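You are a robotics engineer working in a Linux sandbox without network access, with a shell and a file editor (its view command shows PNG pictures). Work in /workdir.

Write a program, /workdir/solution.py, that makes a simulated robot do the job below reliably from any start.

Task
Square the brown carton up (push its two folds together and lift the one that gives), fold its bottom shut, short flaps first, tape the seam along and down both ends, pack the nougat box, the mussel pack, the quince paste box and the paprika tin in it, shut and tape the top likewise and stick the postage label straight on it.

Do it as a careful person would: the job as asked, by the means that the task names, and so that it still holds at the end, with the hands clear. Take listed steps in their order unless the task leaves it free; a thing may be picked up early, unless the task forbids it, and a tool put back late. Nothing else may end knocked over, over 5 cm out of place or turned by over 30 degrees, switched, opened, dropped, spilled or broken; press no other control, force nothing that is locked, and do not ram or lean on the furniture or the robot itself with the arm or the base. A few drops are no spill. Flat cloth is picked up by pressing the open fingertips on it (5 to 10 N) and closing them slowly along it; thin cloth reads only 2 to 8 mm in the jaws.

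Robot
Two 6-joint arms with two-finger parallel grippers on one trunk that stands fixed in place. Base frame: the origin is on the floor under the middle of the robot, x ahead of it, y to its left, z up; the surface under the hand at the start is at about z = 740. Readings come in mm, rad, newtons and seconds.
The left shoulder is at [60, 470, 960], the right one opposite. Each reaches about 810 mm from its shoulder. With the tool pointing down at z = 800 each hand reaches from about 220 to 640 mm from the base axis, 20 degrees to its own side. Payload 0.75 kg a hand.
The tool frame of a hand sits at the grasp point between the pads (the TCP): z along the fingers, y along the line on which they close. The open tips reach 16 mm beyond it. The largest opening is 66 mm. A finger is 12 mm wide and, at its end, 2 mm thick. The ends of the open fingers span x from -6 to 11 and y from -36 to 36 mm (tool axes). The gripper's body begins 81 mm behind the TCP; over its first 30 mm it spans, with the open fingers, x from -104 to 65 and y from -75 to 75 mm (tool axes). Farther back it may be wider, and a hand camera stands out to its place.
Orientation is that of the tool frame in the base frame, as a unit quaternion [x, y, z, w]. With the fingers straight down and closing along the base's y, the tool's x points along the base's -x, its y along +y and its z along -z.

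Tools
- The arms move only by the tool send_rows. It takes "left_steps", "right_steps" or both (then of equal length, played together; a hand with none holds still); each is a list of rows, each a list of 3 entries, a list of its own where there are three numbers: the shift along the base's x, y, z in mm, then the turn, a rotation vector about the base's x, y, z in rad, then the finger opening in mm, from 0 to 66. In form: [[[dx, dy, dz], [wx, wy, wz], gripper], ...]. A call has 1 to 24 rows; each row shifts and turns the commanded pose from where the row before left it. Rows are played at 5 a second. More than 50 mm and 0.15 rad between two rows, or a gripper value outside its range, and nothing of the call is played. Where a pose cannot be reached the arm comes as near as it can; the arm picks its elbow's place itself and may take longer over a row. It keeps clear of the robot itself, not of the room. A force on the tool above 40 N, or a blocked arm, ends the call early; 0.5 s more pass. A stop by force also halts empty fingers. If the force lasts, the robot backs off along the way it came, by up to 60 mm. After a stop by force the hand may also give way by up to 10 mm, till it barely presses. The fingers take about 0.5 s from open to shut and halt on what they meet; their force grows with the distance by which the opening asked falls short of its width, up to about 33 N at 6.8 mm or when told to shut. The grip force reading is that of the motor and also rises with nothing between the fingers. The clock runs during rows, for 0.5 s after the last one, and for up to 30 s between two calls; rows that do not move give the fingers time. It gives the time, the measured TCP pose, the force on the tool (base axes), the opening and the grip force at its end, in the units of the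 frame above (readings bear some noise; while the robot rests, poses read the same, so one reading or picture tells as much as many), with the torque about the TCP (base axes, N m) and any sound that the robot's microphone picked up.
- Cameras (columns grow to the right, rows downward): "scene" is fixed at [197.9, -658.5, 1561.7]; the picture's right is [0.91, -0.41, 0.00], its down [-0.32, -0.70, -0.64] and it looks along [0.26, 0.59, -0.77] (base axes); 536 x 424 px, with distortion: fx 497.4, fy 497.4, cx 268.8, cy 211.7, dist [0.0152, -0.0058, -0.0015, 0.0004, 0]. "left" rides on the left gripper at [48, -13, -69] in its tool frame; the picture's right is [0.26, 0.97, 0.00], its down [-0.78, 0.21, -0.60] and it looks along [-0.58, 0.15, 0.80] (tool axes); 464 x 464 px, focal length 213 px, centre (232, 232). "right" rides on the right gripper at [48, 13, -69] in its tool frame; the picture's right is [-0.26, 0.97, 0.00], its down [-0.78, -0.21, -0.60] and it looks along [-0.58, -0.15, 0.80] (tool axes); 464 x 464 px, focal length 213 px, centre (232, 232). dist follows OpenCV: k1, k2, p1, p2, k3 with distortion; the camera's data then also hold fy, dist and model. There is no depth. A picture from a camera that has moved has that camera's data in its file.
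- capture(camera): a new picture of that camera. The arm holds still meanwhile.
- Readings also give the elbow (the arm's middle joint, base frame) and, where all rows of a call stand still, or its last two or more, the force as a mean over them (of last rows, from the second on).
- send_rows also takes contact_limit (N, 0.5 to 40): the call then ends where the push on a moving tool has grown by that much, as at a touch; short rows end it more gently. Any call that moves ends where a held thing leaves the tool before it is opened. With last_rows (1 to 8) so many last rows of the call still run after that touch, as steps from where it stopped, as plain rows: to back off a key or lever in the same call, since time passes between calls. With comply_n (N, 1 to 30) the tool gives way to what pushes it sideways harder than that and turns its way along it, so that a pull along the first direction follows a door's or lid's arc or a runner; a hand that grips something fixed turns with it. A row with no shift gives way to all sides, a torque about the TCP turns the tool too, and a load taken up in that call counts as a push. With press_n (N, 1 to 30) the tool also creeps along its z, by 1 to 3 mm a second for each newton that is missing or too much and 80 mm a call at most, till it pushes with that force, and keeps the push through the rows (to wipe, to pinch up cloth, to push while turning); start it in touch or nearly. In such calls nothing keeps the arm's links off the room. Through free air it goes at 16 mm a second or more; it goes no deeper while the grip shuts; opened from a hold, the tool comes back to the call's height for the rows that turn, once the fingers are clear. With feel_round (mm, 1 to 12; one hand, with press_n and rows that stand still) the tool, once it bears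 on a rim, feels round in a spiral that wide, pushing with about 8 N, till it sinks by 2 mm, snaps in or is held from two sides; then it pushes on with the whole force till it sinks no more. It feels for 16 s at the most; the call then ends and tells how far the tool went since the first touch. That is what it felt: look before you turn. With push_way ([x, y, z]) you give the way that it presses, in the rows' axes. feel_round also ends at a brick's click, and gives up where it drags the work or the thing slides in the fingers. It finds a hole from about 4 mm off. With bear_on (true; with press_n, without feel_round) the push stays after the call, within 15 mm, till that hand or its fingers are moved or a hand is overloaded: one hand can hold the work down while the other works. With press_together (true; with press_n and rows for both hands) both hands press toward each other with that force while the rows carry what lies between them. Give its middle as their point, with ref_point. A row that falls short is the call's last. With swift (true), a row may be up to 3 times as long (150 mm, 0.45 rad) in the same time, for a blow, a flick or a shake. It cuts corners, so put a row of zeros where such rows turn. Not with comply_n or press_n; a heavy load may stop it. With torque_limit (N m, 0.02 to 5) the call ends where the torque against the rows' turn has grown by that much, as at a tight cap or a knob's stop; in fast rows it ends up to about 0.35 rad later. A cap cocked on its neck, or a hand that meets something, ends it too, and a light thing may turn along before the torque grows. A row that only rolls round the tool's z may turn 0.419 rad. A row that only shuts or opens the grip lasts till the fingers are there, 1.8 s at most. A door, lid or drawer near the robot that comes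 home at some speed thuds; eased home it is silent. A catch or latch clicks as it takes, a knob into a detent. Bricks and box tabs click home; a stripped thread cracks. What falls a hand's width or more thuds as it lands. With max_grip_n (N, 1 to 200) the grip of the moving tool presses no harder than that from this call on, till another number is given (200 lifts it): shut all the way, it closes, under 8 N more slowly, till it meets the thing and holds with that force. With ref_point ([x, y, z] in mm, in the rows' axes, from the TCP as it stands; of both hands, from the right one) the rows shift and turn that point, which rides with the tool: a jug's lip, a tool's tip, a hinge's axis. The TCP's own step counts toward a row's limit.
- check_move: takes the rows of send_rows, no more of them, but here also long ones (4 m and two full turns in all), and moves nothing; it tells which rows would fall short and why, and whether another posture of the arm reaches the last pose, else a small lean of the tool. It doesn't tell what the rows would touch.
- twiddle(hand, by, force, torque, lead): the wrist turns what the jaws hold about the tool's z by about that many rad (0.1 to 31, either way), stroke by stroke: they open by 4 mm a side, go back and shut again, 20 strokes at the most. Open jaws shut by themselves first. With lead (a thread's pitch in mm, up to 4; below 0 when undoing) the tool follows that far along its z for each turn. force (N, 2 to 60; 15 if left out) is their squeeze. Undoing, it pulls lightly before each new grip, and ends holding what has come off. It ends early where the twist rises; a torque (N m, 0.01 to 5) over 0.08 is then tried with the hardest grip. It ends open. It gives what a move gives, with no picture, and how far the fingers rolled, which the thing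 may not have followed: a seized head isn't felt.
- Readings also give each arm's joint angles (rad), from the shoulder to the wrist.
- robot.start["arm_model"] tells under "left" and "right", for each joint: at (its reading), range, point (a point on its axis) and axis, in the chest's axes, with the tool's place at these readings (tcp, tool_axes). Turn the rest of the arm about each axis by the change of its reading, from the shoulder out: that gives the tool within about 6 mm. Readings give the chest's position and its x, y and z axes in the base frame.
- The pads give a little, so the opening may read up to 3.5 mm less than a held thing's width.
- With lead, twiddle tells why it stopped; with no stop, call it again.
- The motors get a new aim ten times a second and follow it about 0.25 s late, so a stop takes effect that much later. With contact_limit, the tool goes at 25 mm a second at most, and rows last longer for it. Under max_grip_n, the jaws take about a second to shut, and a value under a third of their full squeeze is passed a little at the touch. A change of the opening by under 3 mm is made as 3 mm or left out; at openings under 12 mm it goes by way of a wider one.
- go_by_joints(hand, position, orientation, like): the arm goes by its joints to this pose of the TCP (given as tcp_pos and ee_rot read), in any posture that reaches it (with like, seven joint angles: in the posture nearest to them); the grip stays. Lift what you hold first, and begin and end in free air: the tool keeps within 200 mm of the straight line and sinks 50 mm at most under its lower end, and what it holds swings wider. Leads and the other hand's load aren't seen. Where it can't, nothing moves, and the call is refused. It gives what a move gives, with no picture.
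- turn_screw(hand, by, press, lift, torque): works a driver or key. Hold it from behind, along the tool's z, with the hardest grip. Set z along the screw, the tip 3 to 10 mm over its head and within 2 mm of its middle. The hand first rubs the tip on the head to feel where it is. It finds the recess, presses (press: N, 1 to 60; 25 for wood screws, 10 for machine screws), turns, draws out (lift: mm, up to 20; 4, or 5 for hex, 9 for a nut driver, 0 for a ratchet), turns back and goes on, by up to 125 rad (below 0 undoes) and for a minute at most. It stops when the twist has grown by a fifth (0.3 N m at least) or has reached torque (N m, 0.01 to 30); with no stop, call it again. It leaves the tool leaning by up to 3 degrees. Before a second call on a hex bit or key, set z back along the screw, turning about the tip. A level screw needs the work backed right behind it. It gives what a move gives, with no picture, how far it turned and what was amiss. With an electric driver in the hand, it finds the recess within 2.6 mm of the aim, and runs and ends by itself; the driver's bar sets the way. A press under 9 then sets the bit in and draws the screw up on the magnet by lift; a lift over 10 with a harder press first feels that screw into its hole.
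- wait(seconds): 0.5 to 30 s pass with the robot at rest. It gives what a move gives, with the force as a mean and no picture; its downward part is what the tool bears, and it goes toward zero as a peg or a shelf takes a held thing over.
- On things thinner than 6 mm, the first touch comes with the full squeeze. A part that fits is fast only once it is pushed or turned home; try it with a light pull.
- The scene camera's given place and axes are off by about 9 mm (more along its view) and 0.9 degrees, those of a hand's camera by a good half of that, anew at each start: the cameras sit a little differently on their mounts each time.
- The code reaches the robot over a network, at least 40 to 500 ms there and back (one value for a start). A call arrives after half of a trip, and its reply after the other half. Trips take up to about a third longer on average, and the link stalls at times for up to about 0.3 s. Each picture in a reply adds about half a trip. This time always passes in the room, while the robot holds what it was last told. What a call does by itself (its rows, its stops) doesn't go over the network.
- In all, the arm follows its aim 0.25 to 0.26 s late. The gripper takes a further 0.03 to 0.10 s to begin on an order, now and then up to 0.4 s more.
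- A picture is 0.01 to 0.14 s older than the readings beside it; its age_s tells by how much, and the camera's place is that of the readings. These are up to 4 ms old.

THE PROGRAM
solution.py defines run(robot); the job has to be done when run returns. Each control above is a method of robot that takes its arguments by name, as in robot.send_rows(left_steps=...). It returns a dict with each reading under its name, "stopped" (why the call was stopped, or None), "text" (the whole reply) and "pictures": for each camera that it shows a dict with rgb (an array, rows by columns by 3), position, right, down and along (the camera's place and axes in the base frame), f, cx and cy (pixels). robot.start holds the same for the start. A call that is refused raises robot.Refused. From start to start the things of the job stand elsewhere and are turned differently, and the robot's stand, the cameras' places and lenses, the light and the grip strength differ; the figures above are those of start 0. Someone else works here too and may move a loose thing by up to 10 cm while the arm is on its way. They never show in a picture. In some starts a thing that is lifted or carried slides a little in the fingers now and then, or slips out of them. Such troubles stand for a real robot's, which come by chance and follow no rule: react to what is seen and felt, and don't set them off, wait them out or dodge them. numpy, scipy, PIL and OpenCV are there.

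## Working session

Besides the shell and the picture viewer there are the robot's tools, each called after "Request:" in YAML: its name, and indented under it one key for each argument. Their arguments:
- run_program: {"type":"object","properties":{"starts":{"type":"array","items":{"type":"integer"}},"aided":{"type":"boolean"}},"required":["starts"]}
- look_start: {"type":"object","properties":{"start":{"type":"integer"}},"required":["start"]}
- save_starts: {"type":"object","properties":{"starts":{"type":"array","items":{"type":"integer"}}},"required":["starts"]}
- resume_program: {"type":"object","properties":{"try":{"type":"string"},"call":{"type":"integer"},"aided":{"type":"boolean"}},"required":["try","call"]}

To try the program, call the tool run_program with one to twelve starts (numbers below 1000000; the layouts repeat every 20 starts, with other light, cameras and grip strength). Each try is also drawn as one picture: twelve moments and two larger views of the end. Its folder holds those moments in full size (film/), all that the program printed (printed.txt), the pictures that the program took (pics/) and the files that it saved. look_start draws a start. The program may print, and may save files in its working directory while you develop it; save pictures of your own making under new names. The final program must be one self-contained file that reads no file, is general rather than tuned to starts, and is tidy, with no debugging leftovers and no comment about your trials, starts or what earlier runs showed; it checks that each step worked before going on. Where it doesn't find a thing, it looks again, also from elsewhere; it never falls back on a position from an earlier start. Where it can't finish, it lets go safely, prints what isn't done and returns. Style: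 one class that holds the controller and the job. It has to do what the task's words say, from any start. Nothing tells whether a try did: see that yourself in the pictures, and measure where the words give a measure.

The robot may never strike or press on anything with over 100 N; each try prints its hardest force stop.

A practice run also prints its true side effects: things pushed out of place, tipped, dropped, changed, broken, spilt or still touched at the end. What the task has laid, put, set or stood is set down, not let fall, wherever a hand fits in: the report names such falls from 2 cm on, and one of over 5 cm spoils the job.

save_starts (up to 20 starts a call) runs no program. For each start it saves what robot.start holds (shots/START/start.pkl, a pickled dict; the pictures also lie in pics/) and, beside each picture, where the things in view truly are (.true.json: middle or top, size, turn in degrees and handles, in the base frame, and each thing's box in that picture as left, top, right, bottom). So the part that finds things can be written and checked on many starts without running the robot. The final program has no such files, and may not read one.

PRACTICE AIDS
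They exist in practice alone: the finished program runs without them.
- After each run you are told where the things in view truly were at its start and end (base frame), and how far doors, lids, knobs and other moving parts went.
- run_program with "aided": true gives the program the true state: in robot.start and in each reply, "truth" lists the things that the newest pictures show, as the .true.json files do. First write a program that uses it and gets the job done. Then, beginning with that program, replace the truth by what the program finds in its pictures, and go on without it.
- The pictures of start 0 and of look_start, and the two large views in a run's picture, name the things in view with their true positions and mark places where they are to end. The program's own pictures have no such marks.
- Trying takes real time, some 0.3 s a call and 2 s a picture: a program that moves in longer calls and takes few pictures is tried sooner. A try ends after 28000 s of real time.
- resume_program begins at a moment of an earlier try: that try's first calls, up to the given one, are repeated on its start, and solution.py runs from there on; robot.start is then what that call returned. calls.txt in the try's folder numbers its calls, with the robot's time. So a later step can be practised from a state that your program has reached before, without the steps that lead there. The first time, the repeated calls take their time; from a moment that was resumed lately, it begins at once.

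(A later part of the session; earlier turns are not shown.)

View /workdir/v/a.png

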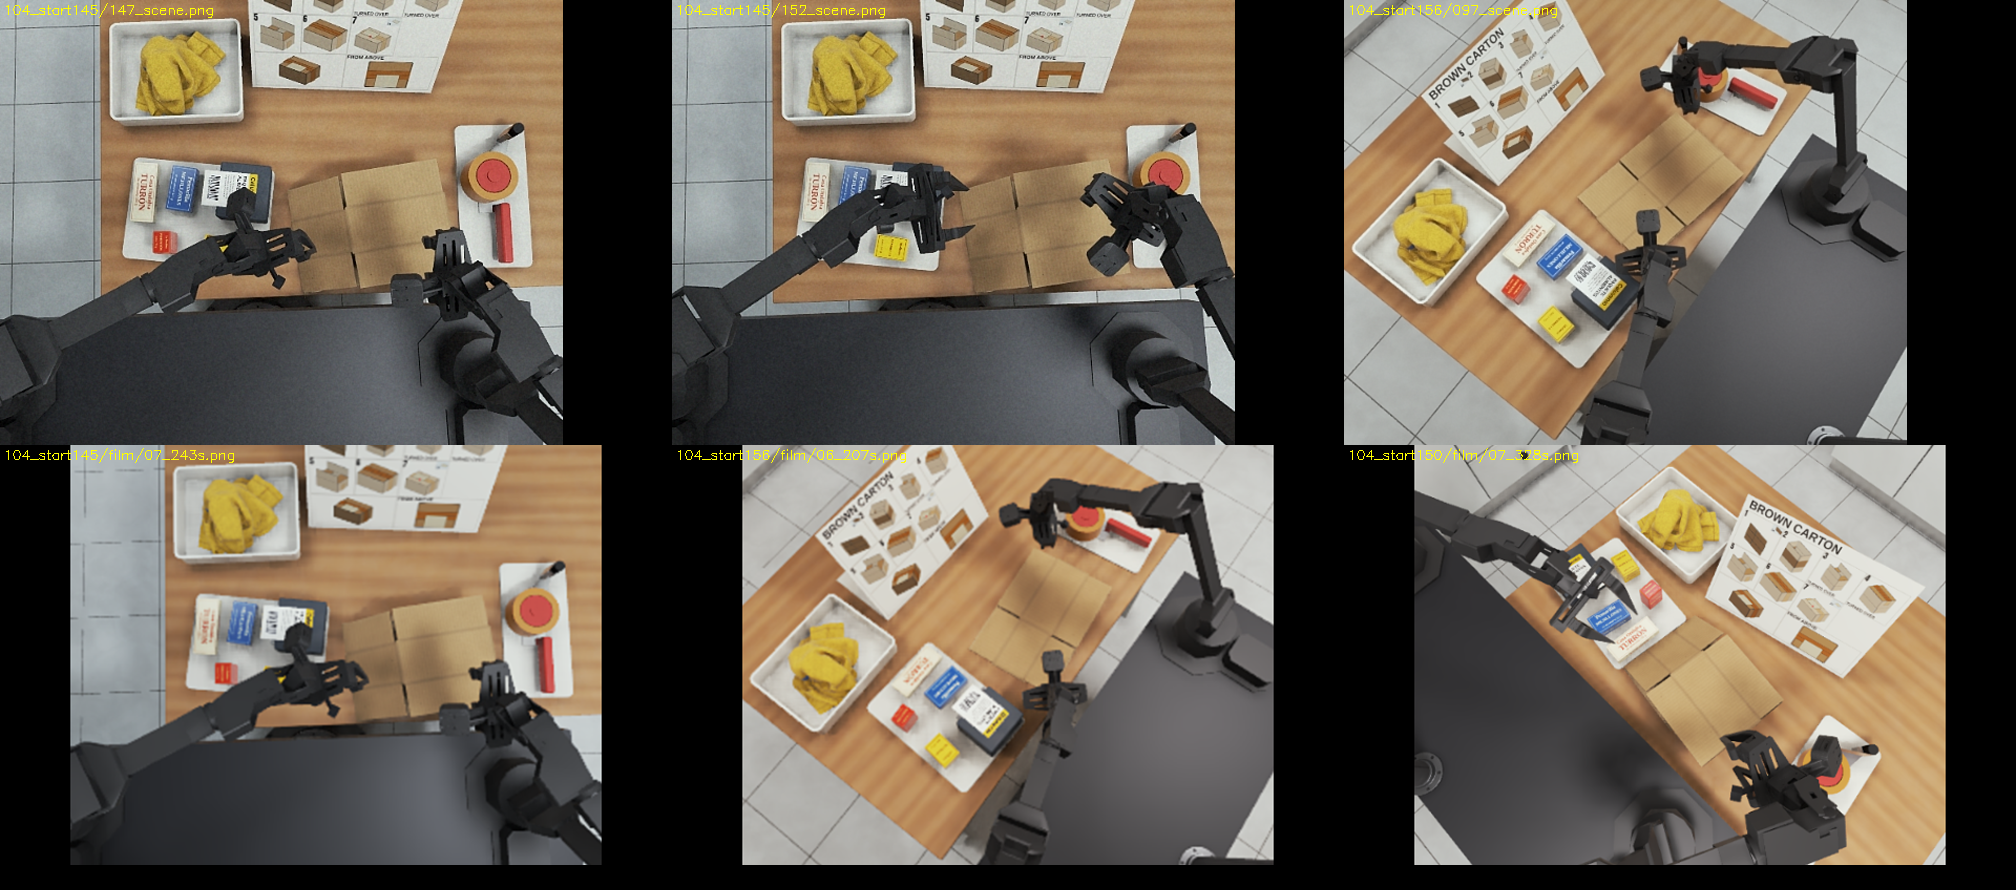

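```bash
cd /workdir; wc -l src/*.py; cat src/00_head.py src/10_math.py src/15_carton.py
```

```text
    59 src/00_head.py
   172 src/10_math.py
   115 src/12_vision.py
   131 src/14_match.py
   197 src/15_carton.py
    67 src/16_shapes.py
    98 src/17_fit.py
   375 src/20_motion.py
   252 src/30_eyes.py
   113 src/35_handling.py
   132 src/40_places.py
   193 src/50_square.py
   291 src/60_shut.py
   196 src/70_pack.py
    74 src/80_label.py
    27 src/90_job.py
  2492 total
"""Squares up a flat carton, shuts and tapes its bottom, packs it, seals it and labels it.

Lengths are in mm and poses are true poses in the base frame: the joint readings plus
offsets that the program finds from its own pictures.
"""
import itertools
from contextlib import suppress
from types import SimpleNamespace as Record

import cv2
import numpy as np
from scipy.sparse.csgraph import dijkstra
from scipy.spatial.transform import Rotation

X, Y, Z = np.eye(3)
SIDE = {"left": -1.0, "right": 1.0}
OTHER = {"left": "right", "right": "left"}
CAMERAS = ("left", "right", "scene")
TABLE = 740.0

# The arms.
LOW = np.array([-3.054, -1.815, 0.035, -3.054, -1.832, -3.054])
HIGH = np.array([3.054, 1.221, 3.106, 3.054, 2.199, 3.054])
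UPPER_ARM, ELBOW_BEND, FOREARM, HAND = np.hypot(300, 60), np.arctan2(60, 300), 300.0, 199.7
STIFFNESS = np.array([200.0, 300.0, 300.0, 100.0, 100.0, 30.0])
JOINT_COST = np.array([1.5, 1.5, 1.2, 0.6, 0.7, 0.5])
TIP = np.array([0.0, 0.0, 16.0])
OPEN = 66.0
ANCHOR = 24.0  # the force with which one hand holds the carton down while the other tapes it

# The first look round: where each hand's camera goes, the spot of the table it looks at, and its roll.
SURVEY = {"left": [(350, 0, 1000, 450, 200, 0), (300, 400, 1050, 400, 150, -30), (300, 0, 1000, 400, -200, -30),
                   (330, 100, 1120, 560, 0, 0), (380, 50, 1000, 400, -150, 150), (350, 50, 1000, 400, 200, 150),
                   (380, 220, 1120, 450, 100, 120), (500, 350, 1000, 450, 200, 30), (250, 100, 1000, 450, 200, 90),
                   (330, 250, 1150, 480, 150, 0)],
          "right": [(350, 0, 1000, 450, -200, 0), (400, -150, 1000, 500, 50, 30), (350, -100, 1000, 400, 100, 150),
                    (350, -150, 1000, 500, 0, -120), (250, -350, 1000, 450, -450, 120),
                    (500, -400, 1050, 400, -200, -90), (480, -300, 1000, 400, -500, -90),
                    (250, -600, 1050, 450, -500, 30), (330, -450, 1130, 500, -400, -60), (330, -200, 1130, 520, -200, 0)]}

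# The carton: its inner size, its flaps and its board. Walls go front, right, back, left; ends go bottom, top.
LENGTH, WIDTH, FLAP, BOARD = 210.0, 145.0, 73.0, 3.7
FRONT, RIGHT, BACK, LEFT = range(4)
BOTTOM, TOP = range(2)
HINGE = (48.5, 45.0, 48.5, 45.0)
HALF_LONG, HALF_WIDE = LENGTH / 2 + BOARD, WIDTH / 2 + BOARD
LIKELY, SURE = 0.26, 0.33  # how well its edges show where the carton is taken to be

# The other things: sizes, and the tones (with their spread) that they show against white.
GOODS = {"nougat box": ((135, 52, 22), "cream"), "mussel pack": ((100, 56, 28), "blue"),
         "quince paste box": ((70, 50, 36), "yellow"), "paprika tin": ((48, 38, 66), "red")}
SLOTS = {"nougat box": (-63, 0), "mussel pack": (65, 0), "quince paste box": (0, 28), "paprika tin": (0, -40)}
LABEL, FEEDER, TRAY = (114, 76), (118, 120, 75), 8.0
GUN_GRIP, ROLLER = np.array([-52.0, -18.0, -9.0]), np.array([141.5, -50.5, 0.0])
COLOURS = {"wood": ((-0.37, 0.25, 0.33), (0.4, 0.06, 0.08)), "card": ((-0.24, 0.16, 0.32), (0.4, 0.04, 0.07)),
           "white": ((0.1, 0, 0), (0.3, 0.04, 0.05)), "cream": ((0, 0.055, 0.11), (0.4, 0.055, 0.065)),
           "blue": ((-0.65, -0.43, -0.4), (0.6, 0.25, 0.22)), "yellow": ((-0.1, 0.11, 1.1), (0.5, 0.12, 0.45)),
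           "red": ((-0.8, 0.98, 0.28), (0.6, 0.33, 0.35)), "orange": ((-0.5, 0.37, 0.72), (0.5, 0.12, 0.25)),
           "slate": ((-0.85, -0.05, -0.09), (0.4, 0.07, 0.09))}

def vec(*values):
    return np.array(values, float)


def norm(v):
    return np.linalg.norm(v, axis=-1)


def unit(v):
    v = np.asarray(v, float)
    return v / norm(v)[..., None]


def wrap(angle, period=2 * np.pi):
    return (angle + period / 2) % period - period / 2


def turn(rotvec):
    rotvec = np.asarray(rotvec, float)
    return Rotation.from_rotvec(rotvec.reshape(-1, 3)).as_matrix().reshape(rotvec.shape + (3,))


def spin(axis, degrees):
    return turn(np.radians(degrees)[..., None] * unit(axis))


def rotvec(rot):
    return Rotation.from_matrix(rot.reshape(-1, 3, 3)).as_rotvec().reshape(rot.shape[:-1])


def heading(v):
    return np.degrees(np.arctan2(v[1], v[0]))


def frame(z, x=None, y=None):
    """The rotation with this z axis and its x (or y) axis as near as can be to the one given."""
    z = unit(z)
    x = np.cross(y, z) if x is None else np.asarray(x, float)
    x = unit(x - z * (x * z).sum(-1, keepdims=True))
    return np.stack([x, np.cross(z, x), z + 0 * x], -1)


def about(axis, angle):
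    """Rotations about a coordinate axis (0, 1 or 2), for an array of angles in rad."""
    rot = np.zeros(np.shape(angle) + (3, 3))
    i, j = (axis + 1) % 3, (axis + 2) % 3
    rot[..., axis, axis] = 1
    rot[..., i, i] = rot[..., j, j] = np.cos(angle)
    rot[..., j, i] = np.sin(angle)
    rot[..., i, j] = -rot[..., j, i]
    return rot


def shoulder(hand):
    return vec(60, -470 * SIDE[hand], 960)


def links(hand, q):
    """Elbow, wrist, TCP and tool rotation for joint angles q (any number of them at once)."""
    s = SIDE[hand]
    base = about(2, s * q[..., 0])
    elbow = shoulder(hand) + UPPER_ARM * (base @ about(1, q[..., 1] + ELBOW_BEND))[..., 2]
    fore = base @ about(1, q[..., 1] + q[..., 2])
    wrist = elbow + FOREARM * fore[..., 2]
    rot = fore @ about(2, s * q[..., 3]) @ about(1, q[..., 4]) @ about(2, s * q[..., 5])
    return elbow, wrist, wrist + HAND * rot[..., 2], rot


def forward(hand, q):
    return links(hand, q)[2:]


def inverse(hand, pos, rot, flipped=False):
    """Joint angles for tool poses, NaN where the pose is too far."""
    s = SIDE[hand]
    w = pos - HAND * rot[..., 2] - shoulder(hand)
    cos = ((w * w).sum(-1) - UPPER_ARM ** 2 - FOREARM ** 2) / (2 * UPPER_ARM * FOREARM)
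    bend = np.arccos(np.clip(cos, -1, 1))
    q1 = np.arctan2(w[..., 1], w[..., 0])
    q2 = (np.arctan2(np.hypot(w[..., 0], w[..., 1]), w[..., 2]) - ELBOW_BEND
          - np.arctan2(FOREARM * np.sin(bend), UPPER_ARM + FOREARM * np.cos(bend)))
    q3 = bend + ELBOW_BEND
    m = np.swapaxes(about(2, q1) @ about(1, q2 + q3), -1, -2) @ rot
    q4 = wrap(s * np.arctan2(m[..., 1, 2], m[..., 0, 2]) + np.pi * flipped)
    q5 = np.arccos(np.clip(m[..., 2, 2], -1, 1)) * (-1 if flipped else 1)
    q6 = wrap(s * np.arctan2(m[..., 2, 1], -m[..., 2, 0]) + np.pi * flipped)
    q = np.stack([s * q1, q2, q3, q4, q5, q6], -1)
    return np.where(np.abs(cos)[..., None] <= 1, q, np.nan)


def joint_drag(hand, q):
    """How far each joint sags under the arm's weight, and how far its friction makes it trail (rad)."""
    elbow, wrist, _, rot = links(hand, q)
    lever = 0.35 * elbow + 0.65 * wrist + 32 * rot[:, 2] - shoulder(hand)
    weight = np.hypot(lever[0], lever[1]) / 400
    return vec(0, 26 * weight, 4, 0, 1, 0) / 1000, vec(3.6, 7.5 + 13 * weight, 7.2, 3.6, 4.5, 4.3) / 1000


def joint_give(hand, q, force, point):
    """How far the joints give when a point of the tool (in its own frame) pushes with a force."""
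    pos, rot = forward(hand, np.vstack([q, q + 1e-5 * np.eye(6)]))
    places = pos + rot @ point
    return (places[1:] - places[0]) @ force / 1e-2 / STIFFNESS


def between(start, end, count):
    """Poses after start up to end, in count even steps."""
    part = np.arange(1, count + 1)[:, None] / count
    swing = rotvec(end[1] @ start[1].T)
    return start[0] + part * (end[0] - start[0]), turn(part * swing) @ start[1]


def stacked(path):
    """Turns a list of waypoints, each with the poses of all options, into poses [option, waypoint]."""
    return [np.stack(column, 1) for column in zip(*path)]


def box(centre, size, rot=None, corner=0.0):
    """A box whose edges along its z are rounded by corner."""
    return Record(centre=np.array(centre, float), half=np.array(size, float) / 2,
                  rot=np.eye(3) if rot is None else rot, corner=corner)


def box_distance(b, points):
    def outside(s, t):
        return np.hypot(np.maximum(s, 0), np.maximum(t, 0)) + np.minimum(np.maximum(s, t), 0)

    d = np.abs((points - b.centre) @ b.rot) - b.half
    return outside(outside(d[..., 0] + b.corner, d[..., 1] + b.corner) - b.corner, d[..., 2])


def gun_boxes(pos, rot):
    """The tape gun's roll, handle and head; its x points from the handle to the roller."""
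    parts = {"gun roll": ((35, 9, 0), (108, 108, 58), 54), "gun handle": ((-87, -18, -3), (134, 24, 34), 0),
             "gun head": ((112, -30, 0), (84, 66, 58), 20)}
    return {name: box(pos + rot @ vec(*at), size, rot, corner) for name, (at, size, corner) in parts.items()}


def fill(b, radius):
    """Balls (x, y, z, radius) that roughly fill a box."""
    radius = min(radius, max(b.half.min(), 5.0))
    spans = np.maximum(b.half - radius, 0)
    axes = [np.linspace(-s, s, int(np.ceil(s / radius * 1.2)) + 1) for s in spans]
    points = np.array(list(itertools.product(*axes))) @ b.rot.T + b.centre
    return np.column_stack([points, np.full(len(points), radius)])


def apart(centres, radii, theirs, their_radii):
    """How far sets of balls stay from one other set."""
    flat = centres.reshape(-1, 3)
    near = ((theirs > flat.min(0) - 140) & (theirs < flat.max(0) + 140)).all(-1)
    theirs = theirs[near]
    square = (centres ** 2).sum(-1)[..., None] - 2 * centres @ theirs.T + (theirs ** 2).sum(-1)
    return (np.sqrt(np.maximum(square, 0)) - radii[:, None] - their_radii[near]).min((-1, -2), initial=100)


def hand_balls(hand, opening):
    """Balls that fill the fingers, and balls that fill the rest of the hand, in the tool frame."""
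    fingers, body = [], []
    for side in (-1, 1):
        for z in (15, 6, -4, -15, -27, -40):
            radius, half = 1 + (16 - z) * 0.197, 5 + (16 - z) * 0.41
            fingers += [(x * (half - radius), side * (opening / 2 + radius), z, radius) for x in (-1, 0, 1)]
        body += [(x, side * (opening / 2 + 12), -64, 14) for x in (-9, 9)]
        body += [(-95, side * 15, -107, 10), (-95, side * 15, -133, 10)]
    body += [(x, y, -91, 12) for x in (-24, 14) for y in np.linspace(-64, 64, 7)]
    body += [(x, 13 * SIDE[hand], -84, 16) for x in (34, 51)]
    body += [(x, 0, -120, 25) for x in (-45, -78)]
    body += [(0, 0, z, 35) for z in (-120, -155, -190, -220)]
    return np.array(fingers, float), np.array(body, float)


def tilted(tilt, azimuth):
    """The direction that leans from straight down by tilt toward azimuth (degrees)."""
    t, a = np.radians(np.broadcast_arrays(tilt, azimuth))
    return np.stack([np.sin(t) * np.cos(a), np.sin(t) * np.sin(a), -np.cos(t)], -1)


def grid(*axes):
    return [values.ravel() for values in np.meshgrid(*axes, indexing="ij")]


def changed(record, **changes):
    return Record(**{**vars(record), **changes})


def picked(record, which):
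    """Some of the entries of a record of arrays."""
    return Record(**{key: values[which] for key, values in vars(record).items()})


def wall(carton, index):
    """A wall's inner middle, its direction round the carton, its outward normal and its length.

    The carton's x runs along the front wall and its y from the bottom to the top; its angle is
    that of the fold between the front and the left wall, near 0 when flat and 90 when square.
    """
    u, axis, n = carton.rot.T
    e = u * np.cos(np.radians(carton.angle)) + n * np.sin(np.radians(carton.angle))
    along, middle, length = [(u, -e * WIDTH, LENGTH), (e, u * LENGTH, WIDTH),
                             (-u, e * WIDTH, LENGTH), (-e, -u * LENGTH, WIDTH)][index]
    return Record(middle=carton.pos + middle / 2, along=along, out=np.cross(axis, along), length=length)


def flap(carton, end, index, angle=None):
    """The root of a flap's inner face, the way from there to its edge and its outward normal, folded in by angle."""
    w, up = wall(carton, index), carton.rot[:, 1] * (2 * end - 1)
    angle = np.radians(carton.flaps[end, index] if angle is None else angle)
    way, out = up * np.cos(angle) - w.out * np.sin(angle), w.out * np.cos(angle) + up * np.sin(angle)
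    return Record(hinge=w.middle + HINGE[index] * up + BOARD / 2 * (w.out - out), along=w.along, length=w.length - 4,
                  way=way, out=out)


def carton_boxes(carton):
    boxes = {}
    for index in range(4):
        w = wall(carton, index)
        boxes[f"carton wall {index}"] = box(w.middle + w.out * BOARD / 2, (w.length, 2 * HINGE[index], BOARD),
                                            frame(w.out, x=w.along))
        for end in (BOTTOM, TOP):
            f = flap(carton, end, index)
            boxes[f"carton flap {end}{index}"] = box(f.hinge + f.way * FLAP / 2 + f.out * BOARD / 2,
                                                     (f.length, FLAP, BOARD), frame(f.out, x=f.along))
    return boxes


def carton_points(carton):
    """Points along the rims of a carton's panels."""
    rim = np.array([(x, y, 0) for x in np.linspace(-1, 1, 7) for y in (-1, 1)] + [(-1, 0, 0), (1, 0, 0)])
    return np.vstack([b.centre + rim * b.half @ b.rot.T for b in carton_boxes(carton).values()])


def turned(carton, rot, centre=None):
    """The carton turned about its middle, or about another point."""
    centre = carton.pos if centre is None else centre
    return changed(carton, pos=centre + rot @ (carton.pos - centre), rot=rot @ carton.rot)


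def set_on(carton, height):
    """The carton with its lowest point at a height."""
    lowest = min(b.centre[2] - np.abs(b.rot[2]) @ b.half for b in carton_boxes(carton).values())
    return changed(carton, pos=carton.pos + (height - lowest) * Z)


def tipped(carton):
    """The ways in which a carton may lie once it has tipped over one of its lower edges."""
    ways = []
    for way in (sign * axis for axis in carton.rot.T if abs(axis[2]) < 0.5 for sign in (1, -1)):
        reach = ((carton_points(carton) - carton.pos) @ way).max()
        edge = carton.pos * [1, 1, 0] + reach * way + carton_points(carton)[:, 2].min() * Z
        ways.append(turned(carton, spin(np.cross(Z, way), 90), edge))
    return ways


def put_at(carton, x, y, yaw):
    """The carton moved over the table, with its long walls along yaw or the reverse, whichever is nearer."""
    rot = spin(Z, wrap(yaw - heading(carton.rot[:, 0]), 180)) @ carton.rot
    return changed(carton, pos=vec(x, y, carton.pos[2]), rot=rot)


def on_the_way(start, end, part):
    return changed(turned(start, turn(part * rotvec(end.rot @ start.rot.T))), pos=start.pos + part * (end.pos - start.pos))


def folded(carton, end, angles):
    """The carton with some flaps of one end at other angles."""
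    flaps = carton.flaps.copy()
    flaps[end, list(angles)] = list(angles.values())
    return changed(carton, flaps=flaps)


def upper_end(carton):
    return TOP if carton.rot[2, 1] > 0 else BOTTOM


def lid(carton):
    """The middle of a standing carton's upper face, the seam's way ahead, and the way to its left."""
    ahead = carton.rot[:, 0] * np.sign(carton.rot[0, 0])
    return carton.pos + Z * (HINGE[FRONT] + BOARD / 2), ahead, np.cross(Z, ahead)


def top_spots(carton):
    """Places on the upper face of a flat or a shut carton that bear a fingertip."""
    up = np.argmax(np.abs(carton.rot[2]))
    half = vec(165, 108, BOARD) if carton.angle < 20 else vec(HALF_LONG, HINGE[FRONT] + BOARD / 2, HALF_WIDE)
    half[np.arange(3) != up] -= 20 * (carton.angle >= 20)
    parts = np.insert(np.column_stack(grid(*[np.linspace(-1, 1, 5)] * 2)), up, np.sign(carton.rot[2, up]), axis=1)
    return carton.pos + parts * half @ carton.rot.T


def long_sides(carton):
    """The long wall on each hand's side."""
    left = FRONT if wall(carton, FRONT).out @ lid(carton)[2] > 0 else BACK
    return {"left": left, "right": 2 - left}


def tool_options(tilts, azimuths, rolls=(0, 180)):
    """Tool rotations that lean toward azimuths, with the tilt, azimuth and roll of each."""
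    tilt, azimuth, roll = grid(tilts, azimuths, rolls)
    return frame(tilted(tilt, azimuth), x=-Z) @ spin(Z, roll), tilt, azimuth, roll


def touching(point, normal, rot, gap=0.0):
    """The TCP where the fingertips touch a face at point."""
    corners = np.array([(x, y * (gap / 2 + 2), 0) for x in (-6, 7) for y in (-1, 1)])
    return point - rot @ TIP + normal * np.max(-(normal @ rot) @ corners.T, -1)[..., None]


def crowding(hand, pos, rot, carton):
    """The cost of tool poses at which the hand, but for its fingers, comes near a carton."""
    body = hand_balls(hand, 0)[1]
    centres = pos[..., None, :] + body[:, :3] @ np.swapaxes(rot, -1, -2)
    room = np.min([(box_distance(b, centres) - body[:, 3]).min(-1) for b in carton_boxes(carton).values()], 0)
    return np.where(room > 2, np.maximum(12 - room, 0) / 4, np.inf)


def leaning_on(hand, rot, normal, gap):
    """The cost of tool rotations at which the hand comes near the plane of a wall that its fingertips touch."""
    body = hand_balls(hand, gap)[1]
    ahead = (touching(np.zeros(3), normal, rot, gap) @ normal)[..., None] + (normal @ rot) @ body[:, :3].T
    room = (ahead - body[:, 3]).min(-1)
    return np.where(room > 14, np.maximum(30 - room, 0) / 4, np.inf)


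def on_flap(f, side, rot, reach=52.0):
    """The TCP where shut fingers meet a flap's outer (side 1) or inner face, with their tips or their flank."""
    normal, fingers = side * f.out, rot[..., 2]
    slope = np.minimum(np.arctan2(-fingers @ normal, -fingers @ f.way) - np.radians(22), 0)[..., None]
    edge = f.hinge + f.out * BOARD * (side > 0) + FLAP * f.way
    return touching(edge - (FLAP - reach) * (f.way * np.cos(slope) + normal * np.sin(slope)), normal, rot)


def astride(f, skew, roll):
    """Tool rotations with the fingers on both sides of a flap, skewed in its plane."""
    skew = np.radians(skew)[:, None]
    return frame(f.along * np.sin(skew) - f.way * np.cos(skew), y=f.out) @ spin(Z, roll)


def box_grips(size, pitches, offsets, rolls=(0,), skews=(0,)):
    """Tool poses, in the axes of a box that stands on its origin, that take it by its long sides; and their cost.

    Fingers that come rolled or skewed turn the box as they shut: held is the pose that is likely afterward.
    """
    pitch, offset, roll, skew, flip = grid(pitches, offsets, rolls, skews, [0, 180])
    slope = np.radians(np.abs(roll))
    height = np.minimum(size[2] - max(13, size[2] / 3) + 6 * np.abs(np.sin(np.radians(pitch))),
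                        size[2] - 7 - (size[1] / 2 + 8) * np.tan(slope))
    tips = np.outer(offset, X) + np.outer(height, Z)
    rot, held = (spin(Z, flip + part * skew) @ spin(X, part * roll) @ spin(Y, pitch) @ frame(-Z, x=-X) for part in (1, 0.4))
    cost = np.abs(pitch) / 15 + np.abs(offset) / 12 + np.abs(roll) / 5 + np.abs(skew) / 6
    return picked(Record(pos=tips - rot @ TIP, rot=rot, held_pos=tips - held @ TIP, held_rot=held, cost=cost),
                  height > OPEN / 2 * np.sin(slope))


def gun_hold():
    """How the tool is turned in the gun's own axes while it holds the handle."""
    return frame(tilted(45, 0), x=X)


def gun_load():
    return np.vstack([fill(b, 20) for b in gun_boxes(-GUN_GRIP @ gun_hold(), gun_hold().T).values()])


def gun_pose(carton, along, above, lean):
    """The tool pose that has the gun's roller at a place over the seam, with the gun leaning back by lean."""
    top, ahead, left = lid(carton)
    rot = spin(-left, float(lean)) @ np.column_stack([-Z, ahead, -left])
    return top + along * ahead + above * Z + rot @ (GUN_GRIP - ROLLER), rot @ gun_hold()
```

```bash
cd /workdir; cat src/20_motion.py
```

```text
class Packer:
    """The arms' controller, the eyes and the job."""

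    def __init__(self, robot):
        self.robot = robot
        self.now = robot.start
        self.rng = np.random.default_rng(0)
        self.offset = {h: np.zeros(6) for h in SIDE}
        self.grip = {h: OPEN for h in SIDE}
        self.load = {h: np.zeros((0, 4)) for h in SIDE}
        self.point = {h: TIP for h in SIDE}
        self.aim, self.slip, self.trim, self.push, self.sent = {}, {}, {}, {}, {}
        for hand in SIDE:
            self.restart(hand)
        self.table, self.table_edge = TABLE, 0.0
        self.world = {"stand": box((0, 0, 730), (350, 1400, 200))}
        self.errors = {camera: np.zeros(12) for camera in CAMERAS}
        self.mount, self.white, self.things, self.held, self.homes = {}, {}, {}, {}, {}
        self.troubles = RuntimeError, robot.Refused
        self.carton, self.doubted, self.taped, self.sealed = None, None, set(), set()
        self.passed, self.parked, self.inside = set(), set(), {}
        self.heard, self.daring = "", 0

    # ------------------------------------------------------------------ readings

    def call(self, name, **arguments):
        reply = getattr(self.robot, name)(**arguments)
        if "t" in reply:
            self.now = reply
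            self.heard += str(reply.get("heard", ""))
        return reply

    def reading(self, hand):
        """The joint angles as read, freed of their noise by the steadier reading of the tool's pose."""
        rough = np.delete(np.array(self.now[hand + "_joint angles"], float), 2)
        fine = inverse(hand, *self.read_pose(hand), rough[4] < 0)
        return fine if np.abs(fine - rough).max() < 0.02 else rough

    def read_pose(self, hand):
        return (np.array(self.now[hand + "_tcp_pos"], float),
                Rotation.from_quat(self.now[hand + "_ee_rot"]).as_matrix())

    def joints(self, hand):
        return self.reading(hand) + self.offset[hand]

    def pose(self, hand):
        """Where the tool is."""
        return forward(hand, self.joints(hand))

    def goal(self, hand):
        """Where the tool was last told to be."""
        return forward(hand, self.aim[hand] + self.offset[hand])

    def tip(self, hand):
        """Where the point that the hand works with is."""
        pos, rot = self.pose(hand)
        return pos + rot @ self.point[hand]

    def gap(self, hand):
        return self.now[hand + "_finger_gap"]

    def pushing(self):
        return tuple(hand for hand in SIDE if self.push[hand].any())

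    def restart(self, hand):
        """Takes the arm to be told to stay where it is, as it is after a stop."""
        self.aim[hand] = self.reading(hand)
        self.slip[hand], self.trim[hand], self.push[hand] = np.zeros(6), np.zeros(6), np.zeros(3)
        self.sent[hand] = forward(hand, self.aim[hand] - joint_drag(hand, self.aim[hand])[0])

    # ------------------------------------------------------------------ moving

    def command(self, hand, q):
        """Aims at true joint angles q and gives the angles to command for them."""
        aim = q - self.offset[hand]
        step = aim - self.aim[hand]
        sag, friction = joint_drag(hand, aim)
        self.slip[hand] = np.clip(self.slip[hand] + step / 0.001, -1, 1)
        self.trim[hand] = self.trim[hand] * np.exp(-np.abs(step) / 0.25)
        self.aim[hand] = aim
        give = joint_give(hand, q, self.push[hand], self.point[hand]) if self.push[hand].any() else 0
        return aim - sag + self.slip[hand] * friction + self.trim[hand] + give

    def follow(self, paths, grips=None, pushes=None, **options):
        """Plays joint paths (one row each entry) of one or both hands.

        On the way, the force that a hand pushes with changes evenly to the one in pushes, and stays.
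        """
        self.grip.update(grips or {})
        rows = {hand: [] for hand in paths}
        count = max(map(len, paths.values()))
        for i in range(count):
            for hand, force in (pushes or {}).items():
                self.push[hand] = self.push[hand] + (force - self.push[hand]) / (count - i)
            poses = {h: forward(h, self.command(h, path[min(i, len(path) - 1)])) for h, path in paths.items()}
            size = max(max(norm(pos - self.sent[h][0]) / 49, norm(rotvec(rot @ self.sent[h][1].T)) / 0.147)
                       for h, (pos, rot) in poses.items())
            for hand, pose in poses.items():
                for pos, rot in zip(*between(self.sent[hand], pose, int(size) + 1)):
                    shift = np.round(pos - self.sent[hand][0], 1)
                    swing = np.round(rotvec(rot @ self.sent[hand][1].T), 3)
                    self.sent[hand] = self.sent[hand][0] + shift, turn(swing) @ self.sent[hand][1]
                    rows[hand].append([shift.tolist(), swing.tolist(), float(self.grip[hand])])
        for first in range(0, len(rows[hand]), 24):
            reply = self.call("send_rows", **{h + "_steps": r[first:first + 24] for h, r in rows.items()}, **options)
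            short = [h for h in paths if any(key.startswith(h + " hand out of reach") for key in reply)]
            if reply["stopped"] or short:
                for hand in SIDE if reply["stopped"] else paths:
                    self.restart(hand)
                raise RuntimeError(reply["stopped"] or f"the {short[0]} hand fell short")

    def solve(self, hand, pos, rot):
        """The joint path for a row of tool poses, in the wrist's present posture."""
        path = inverse(hand, np.asarray(pos, float), rot, self.aim[hand][4] + self.offset[hand][4] < 0)
        if np.isnan(path).any():
            raise RuntimeError(f"the {hand} hand cannot reach")
        return path

    def glide(self, ways, step=25.0, **options):
        """Moves hands in step with each other along straight lines through their lists of poses."""
        last, paths = {hand: self.goal(hand) for hand in ways}, {hand: [] for hand in ways}
        for poses in zip(*ways.values()):
            poses = dict(zip(ways, poses))
            count = max(max(norm(pos - last[h][0]) / step, norm(rotvec(rot @ last[h][1].T)) / 0.1, 1)
                        for h, (pos, rot) in poses.items())
            for hand, pose in poses.items():
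                paths[hand] += list(self.solve(hand, *between(last[hand], pose, int(np.ceil(count - 1e-6)))))
            last = poses
        self.follow(paths, **options)

    def trace(self, strokes, marks, step=25.0, **options):
        """Moves hands through some waypoints of their strokes."""
        self.glide({s.hand: [(s.pos[j], s.rot[j]) for j in marks] for s in strokes}, step, **options)

    def shift(self, hand, *moves, step=25.0, **options):
        pos, rot = self.goal(hand)
        self.glide({hand: [(pos + move, rot) for move in np.cumsum(moves, 0)]}, step, **options)

    def press(self, pushes, rows=4):
        """Changes the forces that hands push with where they are."""
        self.follow({h: [self.aim[h] + self.offset[h]] * rows for h in pushes}, pushes=pushes)

    def set_grip(self, hand, opening, rows=3, **options):
        self.follow({hand: [self.aim[hand] + self.offset[hand]] * rows}, {hand: opening}, **options)

    def settle(self, *hands, tolerance=2.0):
        """Nudges hands in free air until they stand where they were told to."""
        for _ in range(3):
            paths = {}
            for hand in hands:
                if norm(self.pose(hand)[0] - self.goal(hand)[0]) > tolerance:
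                    error = self.reading(hand) - self.aim[hand]
                    error = np.where(np.abs(error) > vec(1.5, 1.5, 2, 4, 4, 6) / 1000, np.clip(error, -0.04, 0.04), 0)
                    way = np.where(error == 0, self.slip[hand], -np.sign(error))
                    # A joint that must turn back is led short, so that it does not overshoot.
                    short = 0.2 * (way - self.slip[hand]) * joint_drag(hand, self.aim[hand])[1]
                    self.trim[hand], self.slip[hand] = self.trim[hand] - error - short, way
                    paths[hand] = [self.aim[hand] + self.offset[hand]] * 2
            if not paths:
                return
            self.follow(paths)

    def held_up(self):
        """How far each hand stays above where it was told to be."""
        return vec(*(self.pose(hand)[0][2] - self.goal(hand)[0][2] for hand in SIDE))

    def sink(self, hands, by, **options):
        self.glide({hand: [(self.goal(hand)[0] - by * Z, self.goal(hand)[1])] for hand in hands}, 4, **options)

    def touch_down(self):
        """Lowers each hand little by little until it rests on the table."""
        free = self.held_up()
        for _ in range(7):
            free = np.minimum(free, self.held_up())
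            aloft = list(itertools.compress(SIDE, self.held_up() - free < 3.5))
            if aloft:
                self.sink(aloft, 2.5)

    # ------------------------------------------------------------------ planning

    def balls(self, hand, q, opening=None):
        """Centres and radii of balls that fill the arm, and how many of them (the first) may touch things."""
        fingers, body = hand_balls(hand, self.grip[hand] if opening is None else opening)
        local = np.vstack([self.load[hand], fingers, body])
        elbow, wrist, pos, rot = links(hand, q)
        part = np.linspace(0, 0.85, 6)[:, None]
        centres = np.concatenate([pos[..., None, :] + local[:, :3] @ np.swapaxes(rot, -1, -2),
                                  elbow[..., None, :] + part * (wrist - elbow)[..., None, :]], -2)
        return centres, np.r_[local[:, 3], np.full(6, 38.0)], len(local) - len(body)

    def clearance(self, hand, q, opening=None, touch=(), ignore=(), other=None):
        """How far the arm stays from everything at each of the joint vectors q.

        The fingers and what they hold may meet the things named in touch. The other arm is taken
        to stand at the joint angles other, or where it is.
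        """
        centres, radii, soft = self.balls(hand, q, opening)
        lowest, highest = centres.reshape(-1, 3).min(0) - 100, centres.reshape(-1, 3).max(0) + 100
        room = np.full(q.shape[:-1], 60.0)
        for name, b in self.world.items():
            span = np.abs(b.rot) @ b.half
            if name.startswith(tuple(ignore)) or (b.centre + span < lowest).any() or (b.centre - span > highest).any():
                continue
            first = soft if name.startswith(tuple(touch)) else 0
            room = np.minimum(room, (box_distance(b, centres[..., first:, :]) - radii[first:]).min(-1))
        if "arm" not in ignore:
            theirs, their_radii, _ = self.balls(OTHER[hand], self.joints(OTHER[hand]) if other is None else other)
            room = np.minimum(room, apart(centres, radii, theirs, their_radii) - 10)
        return room

    def choose(self, hand, pos, rot, cost=0.0, want=20.0, least=3.0, leap=(), opening=OPEN, touch=(), ignore=(),
               beside=None):
        """Picks the best of several strokes, given as poses [option, waypoint].

        Gives a record with the option's index, its poses, its joint angles and its strain (lower is
        better). From the waypoints in leap, the arm will travel to the next by any way. Meanwhile,
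        the other hand may go through the stroke beside.
        """
        pos, rot = np.broadcast_arrays(np.asarray(pos, float)[..., None], rot)
        pos, count, least = pos[..., 0], len(pos), least - self.daring
        q = np.concatenate([inverse(hand, pos, rot, flipped) for flipped in (False, True)])
        read = q - self.offset[hand]
        slack = np.minimum(read - LOW, HIGH - read).min((-1, -2))
        slack = np.minimum(slack, q[..., 2].min(-1) - ELBOW_BEND - 0.38)
        slack = np.minimum(slack, np.abs(read[..., 4]).min(-1) - 0.15)
        steps = np.abs(np.diff(q, axis=1))
        jump = np.delete(steps, list(leap), 1).max((-1, -2), initial=0)
        way_there = 0.3 * np.abs(q[:, 0] - self.joints(hand)) @ JOINT_COST
        score = (np.tile(cost + np.zeros(count), 2) + 10 * np.maximum(0.3 - slack, 0) + way_there
                 + 0.3 * steps[:, list(leap)].sum(1) @ JOINT_COST)
        order = [i for i in np.argsort(score) if slack[i] > 0.05 and jump[i] < 1.2 and score[i] < np.inf][:1200]
        best = None
        for first in range(0, len(order), 24):
            some = np.array(order[first:first + 24])
            if best and score[some[0]] > best.score:
                break
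            room = self.clearance(hand, q[some], opening, touch, ignore + ("arm",)).min(-1)
            if beside and room.max() > least:
                mine, theirs = self.balls(hand, q[some], opening), self.balls(beside.hand, beside.q, beside.opening)
                for j in range(0, len(beside.q), len(beside.q) // 6 + 1):
                    room = np.minimum(room, apart(mine[0][:, j], mine[1], theirs[0][j], theirs[1]) - 5)
            total = np.where(room > least, score[some] + 0.4 * np.maximum(want - room, 0), np.inf)
            k = np.argmin(total)
            if total[k] < (best.score if best else np.inf):
                index = some[k] % count
                best = Record(hand=hand, index=index, q=q[some[k]], pos=pos[index].copy(), rot=rot[index],
                              score=total[k], strain=total[k] - way_there[some[k]], opening=opening)
        if not best:
            raise RuntimeError(f"the {hand} hand cannot get there")
        return best

    def route(self, hand, start, end, margin=25.0, **contact):
        """Joint waypoints from start to end that keep clear of everything, by a margin if they can."""
        ends = np.array([start, end])
        end_points = forward(hand, ends)[0]
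        end_room = np.minimum(self.clearance(hand, ends, **contact), 0.8 * margin) - 3

        def clear(q):
            away = norm(forward(hand, q)[0][:, None] - end_points) + 60 * norm((q[:, None] - ends)[..., 3:])
            return self.clearance(hand, q, **contact) > np.minimum(end_room + margin * away / 125, margin).min(-1)

        def passable(a, b):
            return clear(np.linspace(a, b, int(np.abs(b - a) @ JOINT_COST / 0.07) + 3)).all()

        if passable(start, end):
            return [end]
        nodes = [start, end]
        for q in ends:
            pos, rot = forward(hand, q)
            ways = [Z, -rot[:, 2], unit(Z - rot[:, 2] + 1e-6), unit(shoulder(hand) + 400 * Z - pos)]
            lifted = pos + np.array([way * far for way in ways for far in (40, 90, 160, 250)])
            nodes += list(inverse(hand, lifted, np.broadcast_to(rot, (len(lifted), 3, 3)), q[4] < 0))
        nodes = np.array([q for q in nodes if not np.isnan(q).any()])
        for spread in (0.15, 0.3, 0.5):
            a, b = (nodes[self.rng.integers(len(nodes), size=90)] for _ in range(2))
            mixed = a + self.rng.random((90, 1)) * (b - a) + self.rng.normal(0, spread, (90, 6))
            mixed[:, 1] -= self.rng.random(90) * 2 * spread
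            extra = np.vstack([nodes[2:], mixed])
            read = extra - self.offset[hand]
            extra = extra[((read > LOW + 0.08) & (read < HIGH - 0.08)).all(-1) & (extra[:, 2] > 0.4)]
            nodes = np.vstack([ends, extra[clear(extra)]])
            length = norm((nodes[:, None] - nodes) * JOINT_COST) + 0.15
            length[0, 1] = length[1, 0] = np.inf
            passed = set()
            for _ in range(150):
                far, before = dijkstra(length + 0.15 * length ** 2, indices=1, return_predecessors=True)
                if np.isinf(far[0]):
                    break
                chain = [0]
                while chain[-1] != 1:
                    chain.append(before[chain[-1]])
                for i, j in zip(chain, chain[1:]):
                    if (i, j) not in passed and not passable(nodes[i], nodes[j]):
                        length[i, j] = length[j, i] = np.inf
                        break
                    passed.add((i, j))
                else:
                    return list(nodes[chain[1:]])
        if margin > 8:
            return self.route(hand, start, end, margin / 2, **contact)
        raise RuntimeError(f"no clear way for the {hand} arm")

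    def by_joints(self, hand, q, depth=0):
        """One straight move in joint space, for where rows would meet the wrist's singularity."""
        before = self.aim[hand], self.slip[hand], self.trim[hand]
        command = self.command(hand, q)
        pos, rot = forward(hand, command)
        try:
            reply = self.call("go_by_joints", hand=hand, position=pos.tolist(), like=np.insert(command, 2, 0).tolist(),
                              orientation=Rotation.from_matrix(rot).as_quat().tolist())
        except self.robot.Refused as refusal:
            self.aim[hand], self.slip[hand], self.trim[hand] = before
            if depth == 3:
                raise RuntimeError(str(refusal)) from refusal
            middle = (self.aim[hand] + self.offset[hand] + q) / 2
            if abs(middle[4]) < 0.15:
                middle[4] = np.copysign(0.15, middle[4])
            self.by_joints(hand, middle, depth + 1)
            self.by_joints(hand, q, depth + 1)
            return
        self.sent[hand] = pos, rot
        if reply["stopped"]:
            for h in SIDE:
                self.restart(h)
            raise RuntimeError(reply["stopped"])

    def pass_through(self, hand, waypoints, grips, pace):
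        last, path = self.aim[hand] + self.offset[hand], []
        for q in waypoints:
            wrist = vec(last[4], q[4]) - self.offset[hand][4]
            if wrist[0] * wrist[1] < 0 or np.abs(wrist).min() < 0.14:
                if path:
                    self.follow({hand: path}, grips)
                self.by_joints(hand, q)
                path = []
            else:
                pos, rot = forward(hand, np.linspace(last, q, 11))
                rows = max(norm(np.diff(pos, axis=0)).max() * 10 / 45, np.abs(q - last).max() / 0.16,
                           norm(rotvec(rot[1:] @ np.swapaxes(rot[:-1], 1, 2))).max() * 10 / 0.135)
                path += list(np.linspace(last, q, int(rows / pace) + 2)[1:])
            last = q
        self.follow({hand: path + [last]}, grips)
        if np.abs(self.joints(hand) - last).max() > 0.1:
            self.restart(hand)
            raise RuntimeError(f"the {hand} arm did not arrive")

    def travel(self, hand, end, grip=None, pace=1.0):
        """Takes the arm through free air to the joint angles end."""
        grip = self.grip[hand] if grip is None else grip
        if grip != self.grip[hand] and self.clearance(hand, self.joints(hand), OPEN) < 5:
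            self.travel(hand, end, None, pace)
            self.set_grip(hand, grip)
            return
        for tries_left in (2, 1, 0):
            waypoints = self.route(hand, self.aim[hand] + self.offset[hand], end, opening=max(grip, self.grip[hand]))
            try:
                self.pass_through(hand, waypoints, {hand: grip}, pace)
                return
            except RuntimeError:
                if not tries_left or (hand in self.held and self.gap(hand) < 10):
                    raise

    def rest(self, hand):
        self.travel(hand, inverse(hand, vec(280, -520 * SIDE[hand], 1050), frame(-Z, x=-X)))

    def begin(self, *strokes, busy=(), pace=1.0):
        """Takes hands to the starts of their strokes; an arm that is in the way, and not busy, makes room."""
        for stroke in strokes:
            other = OTHER[stroke.hand]
            way = stroke.q if len(strokes) == 1 else stroke.q[:1]
            if other not in busy and self.clearance(stroke.hand, way, ignore=tuple(self.world)).min() < 25:
                self.rest(other)
            self.travel(stroke.hand, stroke.q[0], None if stroke.hand in self.held else stroke.opening, pace)
            busy += (stroke.hand,)
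```

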